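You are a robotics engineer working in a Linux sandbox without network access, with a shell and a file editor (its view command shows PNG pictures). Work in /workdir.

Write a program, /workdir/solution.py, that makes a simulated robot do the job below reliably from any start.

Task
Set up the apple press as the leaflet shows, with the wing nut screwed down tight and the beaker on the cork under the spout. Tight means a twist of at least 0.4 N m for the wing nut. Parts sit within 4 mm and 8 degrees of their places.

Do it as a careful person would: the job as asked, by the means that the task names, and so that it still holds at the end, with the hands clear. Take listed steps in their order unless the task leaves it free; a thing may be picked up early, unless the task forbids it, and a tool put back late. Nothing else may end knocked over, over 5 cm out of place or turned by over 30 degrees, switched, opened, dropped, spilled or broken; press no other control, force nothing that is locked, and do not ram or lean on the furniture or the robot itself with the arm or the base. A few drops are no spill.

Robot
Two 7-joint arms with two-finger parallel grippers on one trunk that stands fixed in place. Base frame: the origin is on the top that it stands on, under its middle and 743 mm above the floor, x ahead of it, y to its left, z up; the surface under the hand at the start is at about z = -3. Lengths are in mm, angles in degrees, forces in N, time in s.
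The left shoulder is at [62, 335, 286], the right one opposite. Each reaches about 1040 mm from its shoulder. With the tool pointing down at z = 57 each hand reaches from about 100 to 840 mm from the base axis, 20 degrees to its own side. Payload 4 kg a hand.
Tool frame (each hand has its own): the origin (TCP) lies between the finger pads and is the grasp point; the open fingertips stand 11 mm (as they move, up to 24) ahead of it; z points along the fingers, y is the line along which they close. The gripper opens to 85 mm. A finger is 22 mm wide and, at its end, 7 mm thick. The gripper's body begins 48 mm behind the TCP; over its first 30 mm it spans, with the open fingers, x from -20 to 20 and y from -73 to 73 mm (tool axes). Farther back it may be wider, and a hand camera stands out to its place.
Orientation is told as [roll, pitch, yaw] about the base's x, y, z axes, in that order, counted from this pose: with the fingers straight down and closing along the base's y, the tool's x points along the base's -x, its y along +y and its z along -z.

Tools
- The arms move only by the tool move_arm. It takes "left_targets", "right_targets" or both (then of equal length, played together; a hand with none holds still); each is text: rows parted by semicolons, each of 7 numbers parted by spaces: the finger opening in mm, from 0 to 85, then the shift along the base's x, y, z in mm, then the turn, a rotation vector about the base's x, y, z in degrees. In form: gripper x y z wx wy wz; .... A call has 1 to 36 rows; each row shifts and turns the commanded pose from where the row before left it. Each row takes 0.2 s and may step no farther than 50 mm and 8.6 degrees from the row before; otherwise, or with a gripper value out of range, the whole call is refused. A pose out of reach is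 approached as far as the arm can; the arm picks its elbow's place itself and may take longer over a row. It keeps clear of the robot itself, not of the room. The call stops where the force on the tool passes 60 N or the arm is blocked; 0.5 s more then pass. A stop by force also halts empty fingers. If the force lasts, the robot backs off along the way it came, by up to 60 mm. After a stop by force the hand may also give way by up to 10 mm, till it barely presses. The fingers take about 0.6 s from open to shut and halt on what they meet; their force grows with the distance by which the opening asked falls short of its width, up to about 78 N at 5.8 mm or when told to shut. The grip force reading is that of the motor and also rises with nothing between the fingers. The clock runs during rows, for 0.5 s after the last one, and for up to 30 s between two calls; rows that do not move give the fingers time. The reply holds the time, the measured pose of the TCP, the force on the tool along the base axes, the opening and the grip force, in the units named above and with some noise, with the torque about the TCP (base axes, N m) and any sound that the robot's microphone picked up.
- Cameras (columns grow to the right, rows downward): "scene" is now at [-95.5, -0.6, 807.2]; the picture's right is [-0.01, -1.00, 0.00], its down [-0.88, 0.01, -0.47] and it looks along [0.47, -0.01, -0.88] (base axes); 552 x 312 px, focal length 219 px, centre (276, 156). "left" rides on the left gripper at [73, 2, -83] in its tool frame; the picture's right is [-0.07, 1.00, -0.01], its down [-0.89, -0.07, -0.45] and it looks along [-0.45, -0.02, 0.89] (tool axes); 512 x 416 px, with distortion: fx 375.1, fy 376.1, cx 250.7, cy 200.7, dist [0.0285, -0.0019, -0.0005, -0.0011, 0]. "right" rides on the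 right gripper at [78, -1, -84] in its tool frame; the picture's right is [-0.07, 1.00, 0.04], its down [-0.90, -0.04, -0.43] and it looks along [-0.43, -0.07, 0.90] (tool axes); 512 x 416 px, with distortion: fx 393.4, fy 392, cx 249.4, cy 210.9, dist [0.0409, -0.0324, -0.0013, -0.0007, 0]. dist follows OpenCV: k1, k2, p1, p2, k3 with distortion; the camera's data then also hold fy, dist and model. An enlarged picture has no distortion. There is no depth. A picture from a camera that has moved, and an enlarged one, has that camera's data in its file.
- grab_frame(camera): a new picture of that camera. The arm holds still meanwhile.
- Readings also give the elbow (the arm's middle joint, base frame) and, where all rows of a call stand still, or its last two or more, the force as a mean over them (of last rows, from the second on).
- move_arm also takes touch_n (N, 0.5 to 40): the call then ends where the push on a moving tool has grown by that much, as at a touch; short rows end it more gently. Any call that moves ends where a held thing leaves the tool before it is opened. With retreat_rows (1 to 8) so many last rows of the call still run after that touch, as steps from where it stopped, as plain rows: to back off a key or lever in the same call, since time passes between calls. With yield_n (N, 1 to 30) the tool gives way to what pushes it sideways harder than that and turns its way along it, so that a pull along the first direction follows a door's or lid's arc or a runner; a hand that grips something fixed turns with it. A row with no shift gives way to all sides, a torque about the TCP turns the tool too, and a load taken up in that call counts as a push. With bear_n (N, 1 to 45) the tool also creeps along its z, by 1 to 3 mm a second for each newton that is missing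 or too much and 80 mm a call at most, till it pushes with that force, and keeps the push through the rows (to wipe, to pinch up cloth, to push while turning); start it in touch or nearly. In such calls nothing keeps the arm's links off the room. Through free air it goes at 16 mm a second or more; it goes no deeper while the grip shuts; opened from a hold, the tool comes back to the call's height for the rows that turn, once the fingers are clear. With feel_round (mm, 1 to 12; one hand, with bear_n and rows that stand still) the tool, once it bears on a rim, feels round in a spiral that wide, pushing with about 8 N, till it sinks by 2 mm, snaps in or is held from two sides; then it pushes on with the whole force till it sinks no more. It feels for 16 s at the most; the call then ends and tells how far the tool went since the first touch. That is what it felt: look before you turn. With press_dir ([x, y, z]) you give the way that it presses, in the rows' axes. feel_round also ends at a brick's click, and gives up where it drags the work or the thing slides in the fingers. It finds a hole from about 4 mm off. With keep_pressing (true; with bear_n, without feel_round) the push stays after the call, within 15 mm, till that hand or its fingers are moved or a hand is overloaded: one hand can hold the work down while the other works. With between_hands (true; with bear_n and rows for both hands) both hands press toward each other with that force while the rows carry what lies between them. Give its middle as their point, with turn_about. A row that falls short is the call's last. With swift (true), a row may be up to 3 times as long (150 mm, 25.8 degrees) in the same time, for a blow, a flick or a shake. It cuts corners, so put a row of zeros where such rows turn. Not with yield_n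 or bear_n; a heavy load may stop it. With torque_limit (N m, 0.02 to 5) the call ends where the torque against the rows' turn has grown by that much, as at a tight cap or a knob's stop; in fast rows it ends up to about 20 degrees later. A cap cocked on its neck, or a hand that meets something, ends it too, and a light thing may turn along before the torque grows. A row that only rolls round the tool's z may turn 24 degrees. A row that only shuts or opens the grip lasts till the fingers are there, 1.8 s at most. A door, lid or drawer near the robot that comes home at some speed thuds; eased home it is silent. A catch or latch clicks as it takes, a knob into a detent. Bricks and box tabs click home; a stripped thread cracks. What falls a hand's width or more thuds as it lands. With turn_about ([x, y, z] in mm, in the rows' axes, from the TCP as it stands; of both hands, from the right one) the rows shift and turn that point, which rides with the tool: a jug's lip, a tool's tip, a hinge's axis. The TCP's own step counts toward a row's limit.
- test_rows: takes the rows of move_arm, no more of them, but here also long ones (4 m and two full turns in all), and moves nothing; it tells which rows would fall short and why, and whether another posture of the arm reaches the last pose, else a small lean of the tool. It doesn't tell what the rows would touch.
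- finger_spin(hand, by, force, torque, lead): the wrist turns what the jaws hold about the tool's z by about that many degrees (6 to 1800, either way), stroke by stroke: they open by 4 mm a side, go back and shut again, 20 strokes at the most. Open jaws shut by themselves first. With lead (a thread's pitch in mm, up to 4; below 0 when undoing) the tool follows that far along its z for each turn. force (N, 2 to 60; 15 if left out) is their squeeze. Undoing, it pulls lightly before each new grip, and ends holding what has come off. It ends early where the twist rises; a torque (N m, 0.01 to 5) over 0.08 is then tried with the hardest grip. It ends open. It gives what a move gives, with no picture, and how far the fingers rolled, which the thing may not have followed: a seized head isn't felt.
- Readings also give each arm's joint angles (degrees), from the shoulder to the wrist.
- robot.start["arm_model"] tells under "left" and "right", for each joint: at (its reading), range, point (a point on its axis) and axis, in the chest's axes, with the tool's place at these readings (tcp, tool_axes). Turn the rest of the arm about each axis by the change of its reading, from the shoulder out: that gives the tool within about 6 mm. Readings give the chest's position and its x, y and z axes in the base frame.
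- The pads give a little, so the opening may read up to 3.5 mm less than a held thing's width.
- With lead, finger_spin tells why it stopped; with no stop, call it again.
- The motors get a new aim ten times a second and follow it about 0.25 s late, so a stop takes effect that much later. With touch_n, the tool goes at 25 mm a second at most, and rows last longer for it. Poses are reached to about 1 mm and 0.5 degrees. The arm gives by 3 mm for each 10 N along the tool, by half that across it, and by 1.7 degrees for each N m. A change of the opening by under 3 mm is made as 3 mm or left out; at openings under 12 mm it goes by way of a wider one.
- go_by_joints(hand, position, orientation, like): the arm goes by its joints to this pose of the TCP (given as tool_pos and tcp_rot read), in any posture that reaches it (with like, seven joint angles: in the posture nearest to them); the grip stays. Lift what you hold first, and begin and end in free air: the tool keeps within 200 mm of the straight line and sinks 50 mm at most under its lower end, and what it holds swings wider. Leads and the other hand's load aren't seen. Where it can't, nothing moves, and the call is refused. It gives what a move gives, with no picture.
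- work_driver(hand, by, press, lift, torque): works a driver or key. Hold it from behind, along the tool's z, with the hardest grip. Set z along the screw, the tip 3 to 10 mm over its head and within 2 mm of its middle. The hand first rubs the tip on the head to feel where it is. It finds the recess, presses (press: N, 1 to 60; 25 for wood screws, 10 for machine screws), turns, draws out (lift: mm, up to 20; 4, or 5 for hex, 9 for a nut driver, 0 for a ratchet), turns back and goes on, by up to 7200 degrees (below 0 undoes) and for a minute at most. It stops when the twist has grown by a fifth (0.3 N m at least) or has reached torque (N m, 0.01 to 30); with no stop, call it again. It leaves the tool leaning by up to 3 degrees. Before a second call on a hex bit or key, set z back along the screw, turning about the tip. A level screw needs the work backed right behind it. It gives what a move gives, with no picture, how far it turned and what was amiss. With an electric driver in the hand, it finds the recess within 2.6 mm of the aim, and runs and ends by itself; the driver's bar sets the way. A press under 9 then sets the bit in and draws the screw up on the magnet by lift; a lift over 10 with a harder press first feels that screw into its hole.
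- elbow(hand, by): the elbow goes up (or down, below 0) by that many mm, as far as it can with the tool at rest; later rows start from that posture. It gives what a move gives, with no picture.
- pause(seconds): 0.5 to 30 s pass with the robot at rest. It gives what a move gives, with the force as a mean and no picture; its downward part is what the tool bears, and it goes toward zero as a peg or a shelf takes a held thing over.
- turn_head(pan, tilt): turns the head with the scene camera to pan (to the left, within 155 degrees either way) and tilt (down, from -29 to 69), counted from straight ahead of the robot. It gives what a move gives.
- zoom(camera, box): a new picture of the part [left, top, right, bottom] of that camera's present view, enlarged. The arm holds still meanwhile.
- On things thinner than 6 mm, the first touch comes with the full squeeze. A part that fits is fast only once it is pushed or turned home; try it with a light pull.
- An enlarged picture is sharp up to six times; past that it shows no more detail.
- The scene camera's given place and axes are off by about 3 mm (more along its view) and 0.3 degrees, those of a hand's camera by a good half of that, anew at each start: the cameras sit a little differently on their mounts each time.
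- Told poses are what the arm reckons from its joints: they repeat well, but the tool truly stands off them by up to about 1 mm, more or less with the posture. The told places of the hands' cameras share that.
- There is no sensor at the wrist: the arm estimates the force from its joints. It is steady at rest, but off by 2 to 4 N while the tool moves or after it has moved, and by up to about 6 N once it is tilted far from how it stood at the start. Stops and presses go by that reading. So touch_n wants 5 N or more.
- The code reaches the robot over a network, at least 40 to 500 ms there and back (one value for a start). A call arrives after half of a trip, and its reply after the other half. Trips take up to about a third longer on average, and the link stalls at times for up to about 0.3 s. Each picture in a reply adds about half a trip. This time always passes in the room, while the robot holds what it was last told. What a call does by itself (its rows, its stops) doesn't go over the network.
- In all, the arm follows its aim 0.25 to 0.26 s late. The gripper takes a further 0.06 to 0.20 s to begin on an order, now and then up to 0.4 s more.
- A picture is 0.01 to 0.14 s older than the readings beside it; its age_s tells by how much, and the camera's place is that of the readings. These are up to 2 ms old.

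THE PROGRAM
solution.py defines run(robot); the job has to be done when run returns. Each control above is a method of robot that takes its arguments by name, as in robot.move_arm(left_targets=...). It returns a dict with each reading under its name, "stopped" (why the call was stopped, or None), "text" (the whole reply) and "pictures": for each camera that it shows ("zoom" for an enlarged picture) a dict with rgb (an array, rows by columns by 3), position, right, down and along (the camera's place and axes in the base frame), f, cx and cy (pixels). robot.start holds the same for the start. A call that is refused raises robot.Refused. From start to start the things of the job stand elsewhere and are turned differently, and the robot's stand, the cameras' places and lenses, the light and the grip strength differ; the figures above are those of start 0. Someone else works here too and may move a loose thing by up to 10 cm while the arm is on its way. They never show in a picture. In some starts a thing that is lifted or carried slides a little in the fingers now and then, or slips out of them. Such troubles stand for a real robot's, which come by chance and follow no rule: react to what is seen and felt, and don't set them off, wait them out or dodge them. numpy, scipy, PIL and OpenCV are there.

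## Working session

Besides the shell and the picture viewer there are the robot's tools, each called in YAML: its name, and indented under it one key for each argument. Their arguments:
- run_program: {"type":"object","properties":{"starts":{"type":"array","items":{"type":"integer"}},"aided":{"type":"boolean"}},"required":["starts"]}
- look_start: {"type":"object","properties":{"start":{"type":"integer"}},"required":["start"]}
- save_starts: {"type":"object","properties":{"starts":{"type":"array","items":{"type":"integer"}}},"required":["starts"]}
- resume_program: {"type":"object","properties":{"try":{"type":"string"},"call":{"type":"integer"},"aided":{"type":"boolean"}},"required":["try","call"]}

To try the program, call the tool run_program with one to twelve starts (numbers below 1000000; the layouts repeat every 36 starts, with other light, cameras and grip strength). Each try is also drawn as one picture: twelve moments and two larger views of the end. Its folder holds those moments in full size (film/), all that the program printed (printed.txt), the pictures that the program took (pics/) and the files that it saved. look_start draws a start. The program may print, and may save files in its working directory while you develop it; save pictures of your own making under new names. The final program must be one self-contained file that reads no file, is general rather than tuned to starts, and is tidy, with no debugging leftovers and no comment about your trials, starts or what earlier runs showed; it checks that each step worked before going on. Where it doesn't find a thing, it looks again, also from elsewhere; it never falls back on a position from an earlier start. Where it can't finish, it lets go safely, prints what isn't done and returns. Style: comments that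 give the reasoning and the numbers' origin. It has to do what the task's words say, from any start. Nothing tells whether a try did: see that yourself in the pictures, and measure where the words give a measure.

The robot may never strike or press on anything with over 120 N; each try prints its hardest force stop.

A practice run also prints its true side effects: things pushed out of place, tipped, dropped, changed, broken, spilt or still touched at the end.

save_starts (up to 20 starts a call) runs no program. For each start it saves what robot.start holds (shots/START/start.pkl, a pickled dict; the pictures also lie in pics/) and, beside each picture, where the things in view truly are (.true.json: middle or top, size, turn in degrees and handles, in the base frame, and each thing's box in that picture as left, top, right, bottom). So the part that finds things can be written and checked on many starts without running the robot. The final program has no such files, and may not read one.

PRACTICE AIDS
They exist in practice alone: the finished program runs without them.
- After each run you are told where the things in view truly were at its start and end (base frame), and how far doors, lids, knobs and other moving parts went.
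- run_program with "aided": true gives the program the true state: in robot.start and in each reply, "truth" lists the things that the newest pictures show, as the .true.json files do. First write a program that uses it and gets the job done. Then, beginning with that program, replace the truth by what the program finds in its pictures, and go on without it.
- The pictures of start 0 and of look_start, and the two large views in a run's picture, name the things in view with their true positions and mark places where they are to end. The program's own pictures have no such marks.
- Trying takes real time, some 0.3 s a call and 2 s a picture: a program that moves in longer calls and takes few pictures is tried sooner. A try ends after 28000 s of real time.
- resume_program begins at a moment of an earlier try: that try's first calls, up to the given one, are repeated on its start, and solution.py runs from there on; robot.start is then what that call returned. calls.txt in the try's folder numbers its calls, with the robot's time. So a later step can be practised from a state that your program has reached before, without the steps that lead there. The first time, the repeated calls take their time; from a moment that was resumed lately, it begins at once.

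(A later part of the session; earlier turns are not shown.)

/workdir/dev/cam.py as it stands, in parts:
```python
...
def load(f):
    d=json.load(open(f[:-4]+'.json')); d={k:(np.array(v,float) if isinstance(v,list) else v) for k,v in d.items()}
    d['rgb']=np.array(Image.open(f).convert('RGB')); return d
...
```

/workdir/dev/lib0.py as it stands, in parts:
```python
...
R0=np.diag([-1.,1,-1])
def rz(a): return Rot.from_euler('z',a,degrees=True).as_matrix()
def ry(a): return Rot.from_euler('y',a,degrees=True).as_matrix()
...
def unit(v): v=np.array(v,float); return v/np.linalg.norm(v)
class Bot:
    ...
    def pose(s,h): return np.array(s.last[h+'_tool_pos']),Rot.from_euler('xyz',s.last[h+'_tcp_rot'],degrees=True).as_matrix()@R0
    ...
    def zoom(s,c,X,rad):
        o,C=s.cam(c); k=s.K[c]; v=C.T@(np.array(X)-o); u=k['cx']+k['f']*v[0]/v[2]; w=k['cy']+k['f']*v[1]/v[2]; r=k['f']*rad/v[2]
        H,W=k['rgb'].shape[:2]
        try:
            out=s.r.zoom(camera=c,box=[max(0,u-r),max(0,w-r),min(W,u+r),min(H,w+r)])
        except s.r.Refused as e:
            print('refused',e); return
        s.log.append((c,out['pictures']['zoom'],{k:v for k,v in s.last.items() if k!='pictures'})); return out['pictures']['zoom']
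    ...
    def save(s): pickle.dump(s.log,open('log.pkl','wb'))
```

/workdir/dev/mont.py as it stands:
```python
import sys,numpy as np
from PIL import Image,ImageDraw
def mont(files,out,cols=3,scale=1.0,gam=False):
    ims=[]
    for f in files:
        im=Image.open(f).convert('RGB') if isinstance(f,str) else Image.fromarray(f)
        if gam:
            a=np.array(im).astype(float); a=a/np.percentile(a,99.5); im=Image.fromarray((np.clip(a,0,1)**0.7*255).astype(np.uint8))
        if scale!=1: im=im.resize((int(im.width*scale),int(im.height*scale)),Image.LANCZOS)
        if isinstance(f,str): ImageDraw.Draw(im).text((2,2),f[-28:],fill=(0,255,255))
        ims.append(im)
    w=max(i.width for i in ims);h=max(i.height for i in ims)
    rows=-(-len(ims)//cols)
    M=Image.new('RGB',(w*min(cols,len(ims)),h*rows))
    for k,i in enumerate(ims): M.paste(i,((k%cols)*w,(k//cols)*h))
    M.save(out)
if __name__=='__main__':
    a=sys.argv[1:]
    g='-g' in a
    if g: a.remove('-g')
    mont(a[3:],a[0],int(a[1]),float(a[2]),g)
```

```bash
cd /workdir; head -c 2500 runs/007_start8/printed.txt; ls runs/007_start8/pics/*.png | wc -l;  python3 dev/mont.py dev/v.png 4 0.8 -g $(ls runs/007_start8/pics/*.png | sed -n '14,40p')
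```

```text
go left [330 150 450] err [ 0.  -0.7  0.2] [ 0.2  0.1 -0. ] None [77.6, 1.4, 46.1, 79.2, -0.9, 100.0, 148.3] [-2.2, -0.7, 0.7] 85.3 3.2
go right [ 330 -200  500] err [-0.8  0.   0.5] [ 0.3 -0.2  0. ] None [13.5, 0.4, -11.9, 70.4, -0.1, 108.9, 154.6] [0.7, 1.5, -0.7] 85.3 4.9
{'stopped': None, 'text': 'right hand would fall short: row 2, 3 (row 2: joint 6 at its end (1 is at the shoulder); short by 2.0 mm and 29.0 degrees; no clear posture reaches the last pose from here)', 'right hand would fall short': 'row 2, 3 (row 2: joint 6 at its end (1 is at the shoulder); short by 2.0 mm and 29.0 degrees; no clear posture reaches the last pose from here)', 'truth': [{'name': 'drain board', 'centre': [524.0, 156.0, 4.0], 'size': [134.0, 134.0, 22.0], 'yaw': 88.0, 'tilt': 0, 'foot_top_z': [-7.0, 15.0]}, {'name': 'press basket', 'centre': [183.0, 186.0, 28.0], 'size': [124.0, 124.0, 70.0], 'yaw': 114.0, 'tilt': 0, 'foot_top_z': [-7.0, 64.0]}, {'name': 'half-moon plate', 'centre': [367.0, -144.0, 5.0], 'size': [106.0, 52.0, 24.0], 'yaw': 18.0, 'tilt': 0, 'foot_top_z': [-7.0, 17.0]}, {'name': 'half-moon plate', 'centre': [378.0, 243.0, 5.0], 'size': [106.0, 52.0, 24.0], 'yaw': -87.0, 'tilt': 0, 'foot_top_z': [-7.0, 17.0]}, {'name': 'notched block', 'centre': [236.0, 405.0, 3.0], 'size': [84.0, 20.0, 20.0], 'yaw': 95.0, 'tilt': 0, 'foot_top_z': [-7.0, 13.0]}, {'name': 'notched block', 'centre': [421.0, -49.0, 3.0], 'size': [84.0, 20.0, 20.0], 'yaw': 102.0, 'tilt': 0, 'foot_top_z': [-7.0, 13.0]}, {'name': 'notched block', 'centre': [131.0, -206.0, 3.0], 'size': [84.0, 20.0, 20.0], 'yaw': 56.0, 'tilt': 0, 'foot_top_z': [-7.0, 13.0]}, {'name': 'notched block', 'centre': [231.0, -228.0, 3.0], 'size': [84.0, 20.0, 20.0], 'yaw': 163.0, 'tilt': 0, 'foot_top_z': [-7.0, 13.0]}, {'name':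 'pressure plate', 'centre': [430.0, 473.0, 3.0], 'size': [78.0, 78.0, 20.0], 'yaw': 174.0, 'tilt': 0, 'foot_top_z': [-7.0, 13.0]}, {'name': 'enamel beaker', 'centre': [425.0, -216.0, 19.0], 'size': [56.0, 56.0, 52.0], 'yaw': 35.0, 'tilt': 0, 'foot_top_z': [-7.0, 45.0]}, {'name': 'wing nut', 'centre': [187.0, -93.0, 5.0], 'size': [84.0, 26.0, 24.0], 'yaw': -116.0, 'tilt': 0, 'foot_top_z': [-7.0, 17.0]}], 'pictures': {}}
{'stopped': None, 'text': 'right hand would fall short: row 1 (row 1: joint 4 at its end (1 is at the shoulder); short by 108.0 mm and 0.0 degrees; no clear posture reaches the last pose from here; it does with the tool turned by [-21.0, 21.0, 0.0] degrees about the base axes)', 'ri32
```

View /workdir/dev/v.png

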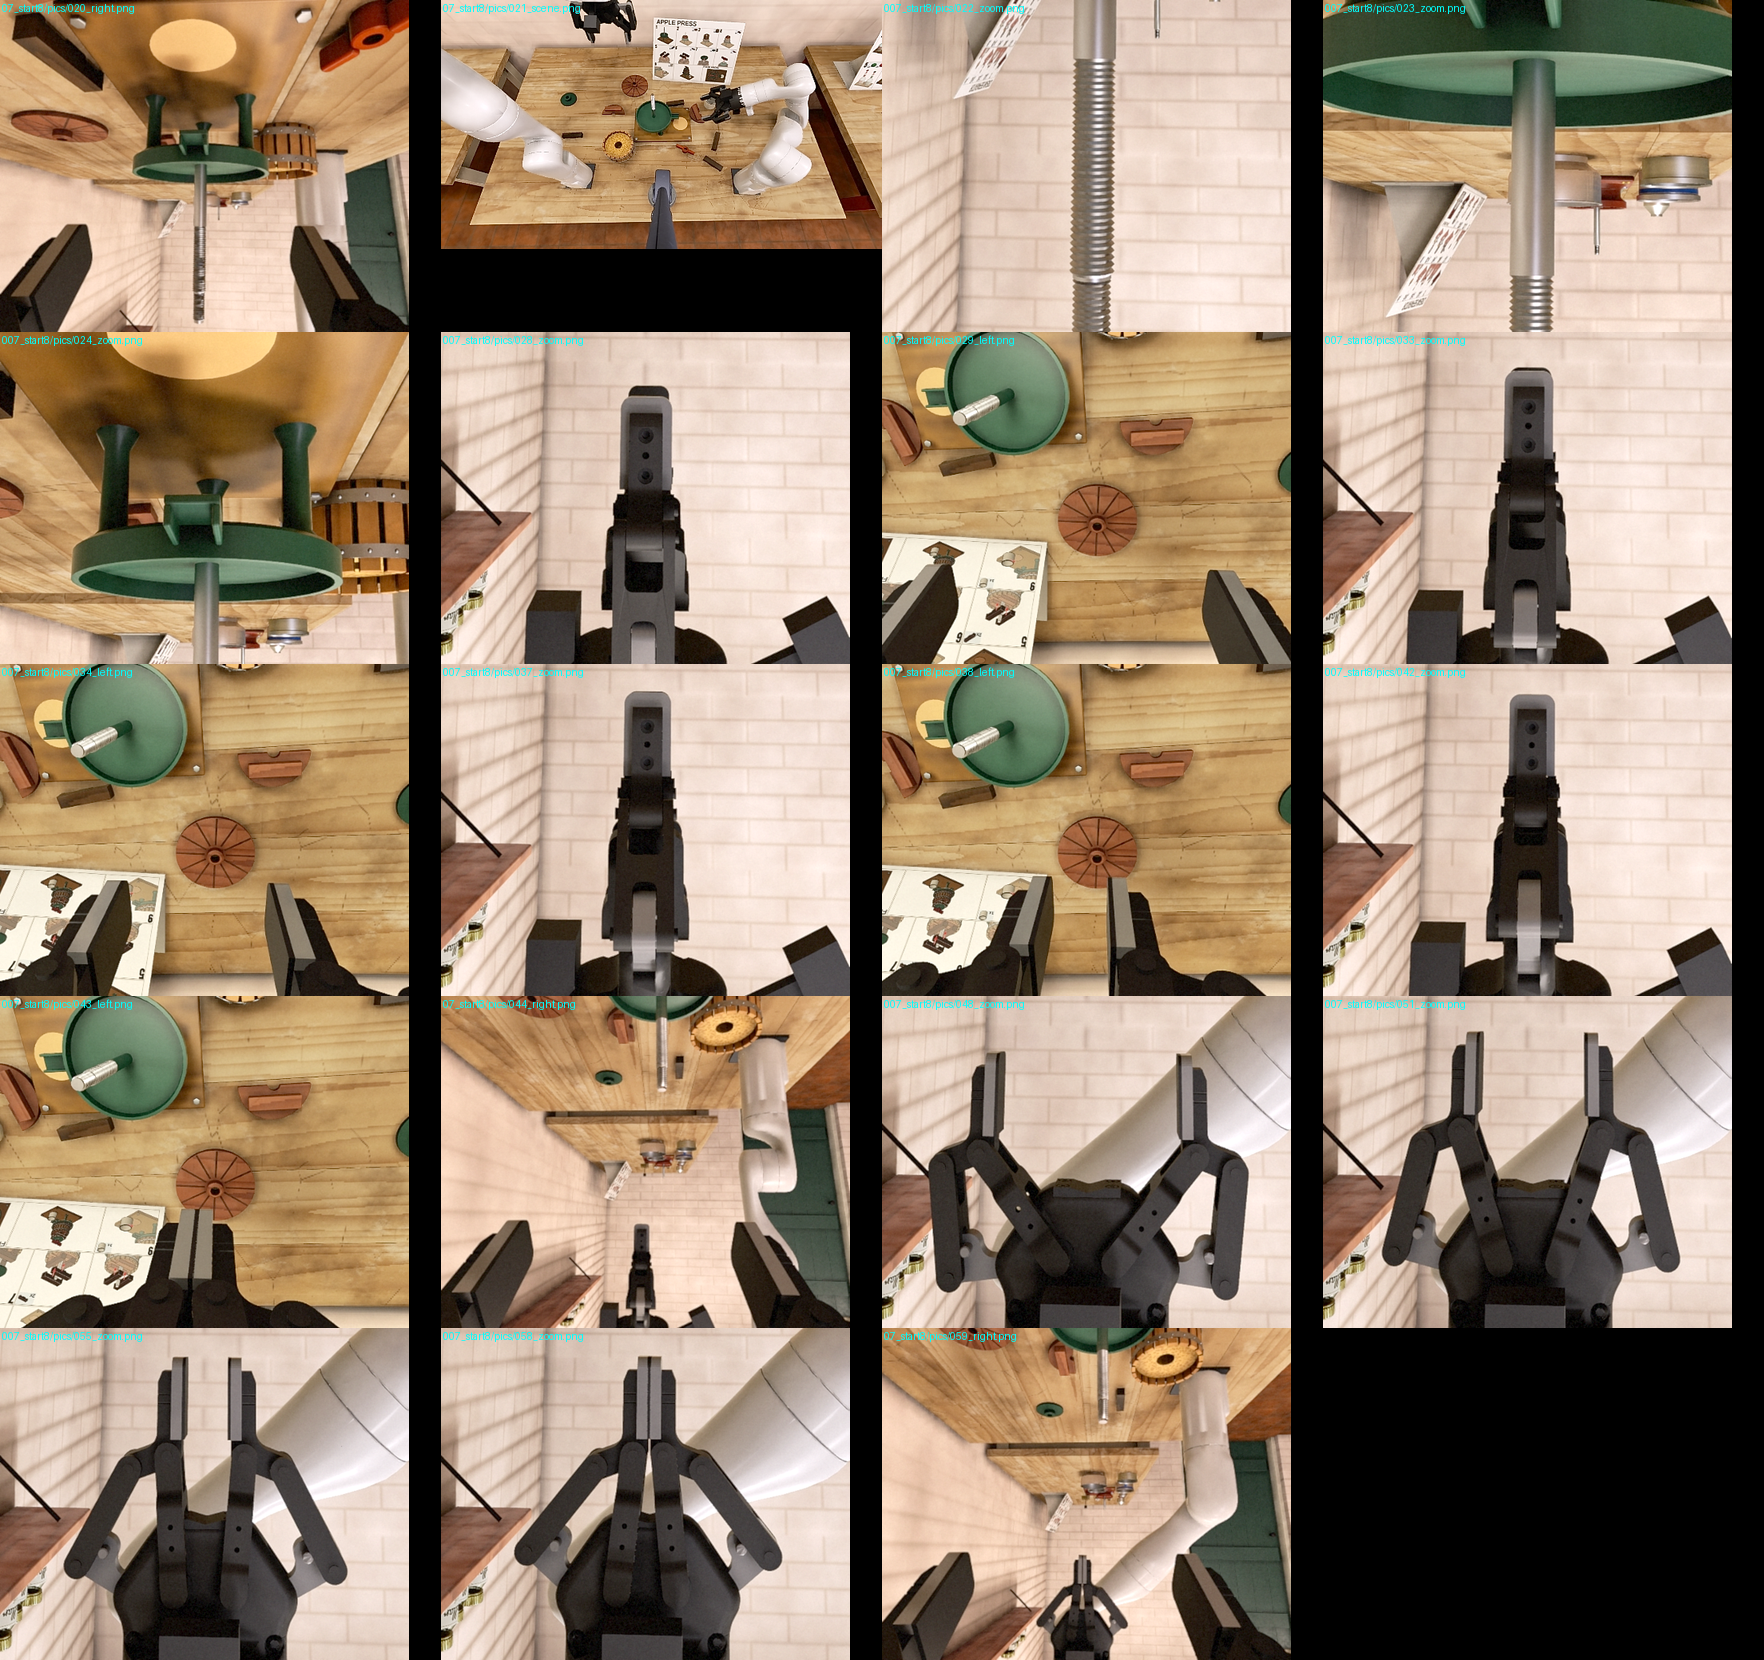

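```bash
cd /workdir; grep -v truth runs/007_start8/printed.txt | head -6; grep -o "'text': '[^']*'" runs/007_start8/printed.txt; cat > dev/kin0.py <<'E'
import numpy as np
from scipy.spatial.transform import Rotation as Rot
class Chain:
    def __init__(s,start,h):
        m=start['arm_model'][h]; A=np.array(start['chest axes']).T; o=np.array(start['chest position'])
        s.at=np.array(m['at']); s.lim=np.array(m['range']); s.pt=np.array(m['point'])@A.T+o; s.ax=np.array(m['axis'])@A.T
        s.ax/=np.linalg.norm(s.ax,axis=1)[:,None]
        s.tcp=A@m['tcp']+o; s.R=Rot.from_matrix(A@np.array(m['tool_axes']).T).as_matrix()
        s.K=np.array([np.cross(np.eye(3),a) for a in s.ax]); s.K2=s.K@s.K
    def fk(s,q):
        q=np.atleast_2d(q); a=np.radians(q-s.at); n=len(q)
        R=np.broadcast_to(np.eye(3),(n,3,3)); t=np.zeros((n,3)); P=np.empty((n,7,3)); Z=np.empty((n,7,3))
        for j in range(7):
            P[:,j]=R@s.pt[j]+t; Z[:,j]=R@s.ax[j]
            R=R@(np.eye(3)+np.sin(a[:,j,None,None])*s.K[j]+(1-np.cos(a[:,j,None,None]))*s.K2[j]); t=P[:,j]-R@s.pt[j]
        return R@s.tcp+t,R@s.R,P,Z
    def ik(s,q,p,R,it=40,margin=3):
        q=np.array(np.atleast_2d(q),float)
        for _ in range(it):
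            x,Q,P,Z=s.fk(q)
            e=np.c_[(p-x)/300,Rot.from_matrix(R@Q.transpose(0,2,1)).as_rotvec()]
            err=np.linalg.norm(e,axis=1)
            if err.max()<1e-4: break
            J=np.concatenate([np.cross(Z,x[:,None]-P)/300,Z],2)
            d=(J@np.linalg.solve(J.transpose(0,2,1)@J+(1e-4+0.02*err[:,None,None])*np.eye(6),e[...,None]))[...,0]
            d*=np.minimum(1,0.5/(np.abs(d).max(1,keepdims=True)+1e-9))
            q=np.clip(q+np.degrees(d),s.lim[:,0]+margin,s.lim[:,1]-margin)
        return q,err<2e-3
E
cd dev; python3 - <<'E'
from kin0 import *; from lib0 import *
import pickle
np.set_printoptions(suppress=True,precision=1,linewidth=150)
st=pickle.load(open('../shots/8/start.pkl','rb'))
L=pickle.load(open('../runs/007_start8/log.pkl','rb'))
for h in ('left','right'):
    c=Chain(st,h)
    print(c.fk(np.zeros(7))[2][0],c.fk(np.zeros(7))[3][0],c.fk(np.zeros(7))[:2])
    for i in (0,11,16,25,28):
        r=L[i][2]; p,R,P,Z=c.fk(r[h+'_joint angles'])
        print(p-r[h+'_tool_pos'],Rot.from_matrix(R[0]@R0@Rot.from_euler('xyz',r[h+'_tcp_rot'],degrees=True).as_matrix().T).as_rotvec(degrees=True))
def follow(c,q,p,R):
    p0,Ra,_,_=c.fk(q); w=Rot.from_matrix(R@Ra[0].T).as_rotvec()
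    for t in np.linspace(0,1,40): q,ok=c.ik(q,p0+(p-p0)*t,Rot.from_rotvec(w*t).as_matrix()@Ra[0],margin=0)
    print(q,ok); return q
c=Chain(st,'right'); q=st['right_joint angles']; print(q)
q=follow(c,q,[330,-200,500],R0); R=rz(90)@ry(-55)@R0
q=follow(c,q,[306,-150,300],R); q=follow(c,q,[306,-150,152],R)
q=follow(c,[139.2, -123.9, 32.7, 142.5, 70.8, 95.4, 176.4],[330,-150,400],R)
c=Chain(st,'left'); q=st['left_joint angles']; print(q)
q=follow(c,q,[330,150,450],R0)
E
```

```text
go left [330 150 450] err [ 0.  -0.7  0.2] [ 0.2  0.1 -0. ] None [77.6, 1.4, 46.1, 79.2, -0.9, 100.0, 148.3] [-2.2, -0.7, 0.7] 85.3 3.2
go right [ 330 -200  500] err [-0.8  0.   0.5] [ 0.3 -0.2  0. ] None [13.5, 0.4, -11.9, 70.4, -0.1, 108.9, 154.6] [0.7, 1.5, -0.7] 85.3 4.9
go right [ 306 -150  300] err [ 0.8  0.2 -0.5] [ 0.   0.1 -0. ] None [129.8, -90.9, 37.1, 131.7, 53.9, 72.5, 175.4] [2.6, -3.2, 0.4] 85.3 9.3
go right [ 306 -150  120] err [ 0.2 -1.3 32.2] [ 0.  -0.2  0.3] stopped in row 4 (right hand): the arm was blocked (upper arm on something outside); the commanded pose is now the measured one [139.2, -123.9, 32.7, 142.5, 70.8, 95.4, 176.4] [2.6, -4.1, -0.3] 85.3 11.1
go right [ 330 -150  400] err [ 0.  -1.2  0.2] [-0.1 -0.1  0. ] None [143.8, -85.3, 20.7, 115.6, 53.6, 90.6, 167.7] [2.5, -3.9, -0.9] 85.3 14.2
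go left [330 150 420] err [0.3 0.1 0.1] [0.1 0.1 0.1] None [77.3, 0.6, 45.1, 85.3, -0.4, 94.4, 147.7] [0.2, -0.3, 0.6] 85.3 15.1
'text': 'right hand would fall short: row 2, 3 (row 2: joint 6 at its end (1 is at the shoulder); short by 2.0 mm and 29.0 degrees; no clear posture reaches the last pose from here)'
'text': 'right hand would fall short: row 1 (row 1: joint 4 at its end (1 is at the shoulder); short by 108.0 mm and 0.0 degrees; no clear posture reaches the last pose from here; it does with the tool turned by [-21.0, 21.0, 0.0] degrees about the base axes)'
'text': 'right hand would fall short: row 1 (row 1: joint 6 at its end (1 is at the shoulder); short by 99.0 mm and 0.0 degrees; no clear posture reaches the last pose from here)'
[[  59.9  330.   157.7]
 [  59.9  335.4  286. ]
 [  59.8  341.7  496.4]
 [  59.9  335.4  706.7]
 [  59.8  328.9  915.2]
 [  59.7  328.7 1021.1]
 [  59.8  328.6 1188.6]] [[ 0.  0. -1.]
 [ 0.  1.  0.]
 [-0. -0.  1.]
 [-0.  1.  0.]
 [-0. -0.  1.]
 [-0.  1.  0.]
 [-0. -0.  1.]] (array([[  59.8,  328.6, 1330.6]]), array([[[-1.,  0., -0.],
        [-0., -1., -0.],
        [-0., -0.,  1.]]]))
[[0.4 0.1 0.2]] [ 0.1 -0.   0. ]
[[0.1 0.  0.4]] [-0.  0.  0.]
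[[-0.2  0.3  0. ]] [0.1 0.1 0.1]
[[-0.4 -0.2  0.2]] [-0.1  0.1 -0. ]
[[0.1 0.4 0.1]] [0.1 0.1 0.1]
[[  59.9 -330.   157.7]
 [  59.9 -335.4  286. ]
 [  59.9 -341.7  496.4]
 [  59.9 -335.4  706.8]
 [  60.  -328.9  915.3]
 [  60.  -328.8 1021.2]
 [  60.  -328.6 1188.6]] [[ 0.  0.  1.]
 [-0.  1.  0.]
 [-0.  0. -1.]
 [-0.  1. -0.]
 [-0.  0. -1.]
 [-0.  1. -0.]
 [-0.  0. -1.]] (array([[  60. , -328.6, 1330.7]]), array([[[-1.,  0.,  0.],
        [-0., -1., -0.],
        [ 0., -0.,  1.]]]))
[[-0.1  0.1 -0.2]] [-0.1  0.1  0. ]
[[ 0.2 -0.4  0. ]] [-0.   0.  -0.1]
[[-0.1  0.  -0.2]] [-0.1 -0.   0. ]
[[-0.1  0.  -0.2]] [-0.1 -0.   0. ]
[[-0.1  0.  -0.2]] [-0.1 -0.   0. ]
[24.6, 11.9, -17.9, 83.3, 3.6, 85.4, 137.6]
[[ 14.2   0.7 -11.4  70.3   0.1 109.1 154.4]] [ True]
[[130.2 -91.1  36.5 131.8  54.   72.9 175. ]] [ True]
[[ 141.  -124.6   30.5  142.6   70.8   97.2  175. ]] [False]
[[144.7 -85.6  19.9 115.7  54.2  91.4 166.8]] [ True]
[78.4, -10.3, 43.6, 91.0, 7.2, 96.5, 145.5]
[[ 78.4   1.2  46.8  79.5  -0.9  99.7 148.3]] [ True]
```

```bash
cd /workdir; cat dev/lib0.py dev/kin0.py - > dev/lib1.py <<'E'
np.set_printoptions(suppress=True,precision=1,linewidth=170)
def best(b,h,p,R):
    c=Chain(b.r.start,h); rng=np.random.default_rng(0); q0=np.array(b.last[h+'_joint angles'])
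    q,ok=c.ik(q0+rng.normal(0,50,(150,7)),np.array(p,float),R,margin=6)
    q=q[ok]
    if not len(q): return None
    _,_,P,_=c.fk(q)
    return q[np.argmin(np.linalg.norm(q-q0,axis=1)+2*np.maximum(0,520-P[:,3,2]))]
def gj(b,h,p,R):
    q=best(b,h,p,R)
    if q is None: print('no ik',p); return False
    t=b.last['time']; q0=np.array(b.last[h+'_joint angles'])
    try: b.last=b.r.go_by_joints(hand=h,position=list(map(float,p)),orientation=list(Rot.from_matrix(R@R0).as_euler('xyz',degrees=True)),like=list(q))
    except b.r.Refused as e: print('refused',e,q0,q); return False
    print('gj',h,np.round(p),b.last['stopped'],'dq',np.abs(q-q0).max().round(),'err',np.array(b.last[h+'_joint angles'])-q,b.pose(h)[0]-p,round(b.last['time']-t,1)); return True
def view(b,h,X,dist,yaw,tilt):
    R=rz(yaw)@ry(-tilt)@R0; o,C=b.mount[h]; a=R@C@unit([0,-0.15,1])
    return gj(b,h,np.array(X)-dist*a-R@o,R)
E
cat dev/lib1.py - > solution.py <<'E'
def run(robot):
    b=Bot(robot)
    P=np.array([306,57,0.])
    parts={'drain':(524,156,4,72),'hub':(524,156,4,25),'beaker':(425,-216,19,42),'half':(378,243,5,56),'half2':(367,-144,5,56),'block':(421,-49,3,45),'basket':(183,186,28,75),'plate':(430,473,3,45),'nut':(187,-93,5,45),'top':(306,57,235,30),'press':(306,20,50,130),'spout':(307,-55,50,45)}
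    for h,n,yaw,tilt,more in [('left','drain',0,-20,[]),('left','half',0,-20,['plate','basket']),('left','drain',0,35,['hub','half']),('left','plate',50,35,[]),('left','half',-90,30,[]),('left','basket',-130,30,['top']),('left','plate',0,-20,[]),
        ('right','block',10,30,['beaker']),('right','nut',150,30,[]),('right','nut',90,-20,['half2']),('right','spout',90,-20,['press','top']),('right','top',90,55,[]),('right','spout',160,30,['press'])]:
        X=parts[n]
        if view(b,h,X[:3],430 if tilt<0 else (250 if n=='top' else 480),yaw,tilt):
            for m in [n]+more:
                if b.zoom(h,parts[m][:3],parts[m][3]) is not None: print('   ',len(b.log)-1,m)
    print(b.last['text'])
    b.save()
E
```

```text
(no output)
```

run_program:
  starts: [8]
  aided: true

```text
start 8: the program ran to its end; ended at 58 s after 31 calls; force stops 0; side effects: none; picture: runs/008_start8/film.png
truly, at the start (base frame, mm): drain board middle [524.0, 156.0, 4.0], turned 88.0 degrees; press basket middle [183.0, 186.0, 28.0], turned 114.0 degrees; half-moon plate middle [367.0, -144.0, 5.0], turned 18.0 degrees; half-moon plate middle [378.0, 243.0, 5.0], turned -87.0 degrees; notched block middle [236.0, 405.0, 3.0], turned 95.0 degrees; notched block middle [421.0, -49.0, 3.0], turned 102.0 degrees; notched block middle [131.0, -206.0, 3.0], turned 56.0 degrees; notched block middle [231.0, -228.0, 3.0], turned 163.0 degrees; pressure plate middle [430.0, 473.0, 3.0], turned 174.0 degrees; enamel beaker middle [425.0, -216.0, 19.0], turned 35.0 degrees; wing nut middle [187.0, -93.0, 5.0], turned -116.0 degrees; press leaflet middle [646.0, -135.0, 119.0], turned -93.0 degrees
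truly, at the end (base frame, mm): drain board middle [524.0, 156.0, 4.0], turned 88.0 degrees; press basket middle [183.0, 186.0, 28.0], turned 114.0 degrees; half-moon plate middle [367.0, -144.0, 5.0], turned 18.0 degrees; half-moon plate middle [378.0, 243.0, 5.0], turned -87.0 degrees; notched block middle [236.0, 405.0, 3.0], turned 95.0 degrees; notched block middle [421.0, -49.0, 3.0], turned 102.0 degrees; notched block middle [131.0, -206.0, 3.0], turned 56.0 degrees; notched block middle [231.0, -228.0, 3.0], turned 163.0 degrees; pressure plate middle [430.0, 473.0, 3.0], turned 174.0 degrees; enamel beaker middle [425.0, -216.0, 19.0], turned 35.0 degrees; wing nut middle [187.0, -93.0, 5.0], turned -116.0 degrees; press leaflet middle [646.0, -135.0, 119.0], turned -93.0 degrees
no ik [604.7 173.6 327.4]
gj left [459. 261. 328.] None dq 75.0 err [-1.3  0.3 -2.2 -0.2  0.7  0.2 -0.6] [ 0.3  0.2 -0.1] 4.2
    0 half
    1 plate
    2 basket
gj left [267. 176. 288.] None dq 65.0 err [-1.7 -1.   0.3  0.  -2.5 -0.   3.4] [-0.2 -0.2 -0.3] 4.6
    3 drain
    4 hub
    5 half
gj left [249. 289. 287.] None dq 32.0 err [ 2.4  2.5 -1.  -0.2  2.8  0.1 -4.6] [-0.4 -0.  -0.3] 2.9
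    6 plate
gj left [398. 474. 310.] None dq 162.0 err [-0.2 -0.  -0.2  0.1 -0.  -0.2 -0.1] [ 0.3  0.2 -0.5] 9.2
    7 half
gj left [347. 350. 333.] None dq 13.0 err [ 1.  -0.2  1.2 -0.  -0.2  0.2  0.4] [-0.2 -0.4 -0.2] 1.8
    8 basket
    9 top
gj left [511. 491. 326.] None dq 121.0 err [ 0.2  0.1  0.6  0.1 -0.3 -0.   0.1] [-0.3  0.  -0.4] 7.4
    10 plate
gj right [198. -88. 311.] None dq 38.0 err [ 1.   0.3  0.5 -0.   0.5  0.3 -0.8] [-0.2 -0.4  0.3] 2.8
    11 block
    12 beaker
gj right [ 383. -207.  313.] None dq 140.0 err [-0.6 -0.  -1.  -0.1  0.3 -0.1 -0.1] [-0.2  0.   0.2] 8.3
    13 nut
gj right [187.  -8. 327.] None dq 130.0 err [ 0.1  0.1  0.1 -0.1  0.   0.3  0.2] [-0.  -0.1  0.2] 7.5
    14 nut
    15 half2
gj right [307.  30. 372.] None dq 26.0 err [ 0.5  0.2  1.1 -0.1 -0.5  0.1  0.7] [ 0.3  0.1 -0.5] 2.6
    16 spout
    17 press
    18 top
gj right [308. -63. 337.] None dq 89.0 err [-3.9  0.1 -3.8  0.3 -0.4  0.   0.3] [-0.6  0.1 -0.6] 6.1
    19 top
no ik [ 519.7 -132.9  358. ]
time: 57.4
left_tool_pos: [510.3, 490.7, 326.1]
left_tcp_rot: [0.0, 20.0, 0.1]
left_ft_force: [-0.2, -2.0, -0.1]
left_wrist_torque: [0.06, -0.23, -0.1]
left_gripper_width: 85.3
left_grip_force: 0.1
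left_joint angles: [-6.2, 39.6, 24.2, 51.0, -6.4, 110.0, -153.6]
left_elbow: [328.1, 365.0, 608.0]
right_tool_pos: [307.1, -63.2, 336.5]
right_tcp_rot: [0.2, -55.2, 89.6]
right_ft_force: [1.1, -4.0, -0.1]
right_wrist_torque: [0.38, 0.02, 0.21]
right_gripper_width: 85.3
right_grip_force: 0.0
right_joint angles: [33.1, -1.1, 30.3, 129.0, -62.2, 67.1, -58.7]
right_elbow: [60.2, -337.8, 706.9]
chest position: [-0.1, -0.0, 286.0]
chest axes: [[1.0, 0.0, 0.0], [0.0, 1.0, 0.0], [0.0, 0.0, 1.0]]
head pan, tilt: [2.1, 63.5]
```

```bash
cd /workdir/dev; python3 - <<'E'
import pickle,numpy as np
from mont import mont
L=pickle.load(open('../runs/008_start8/log.pkl','rb'))
mont([L[i][1]['rgb'] for i in (0,2,4,5,6,7,8,11,12,13,14,16,17,18,19,9)],'v.png',4,1,True)
E
```

```text
(no output)
```

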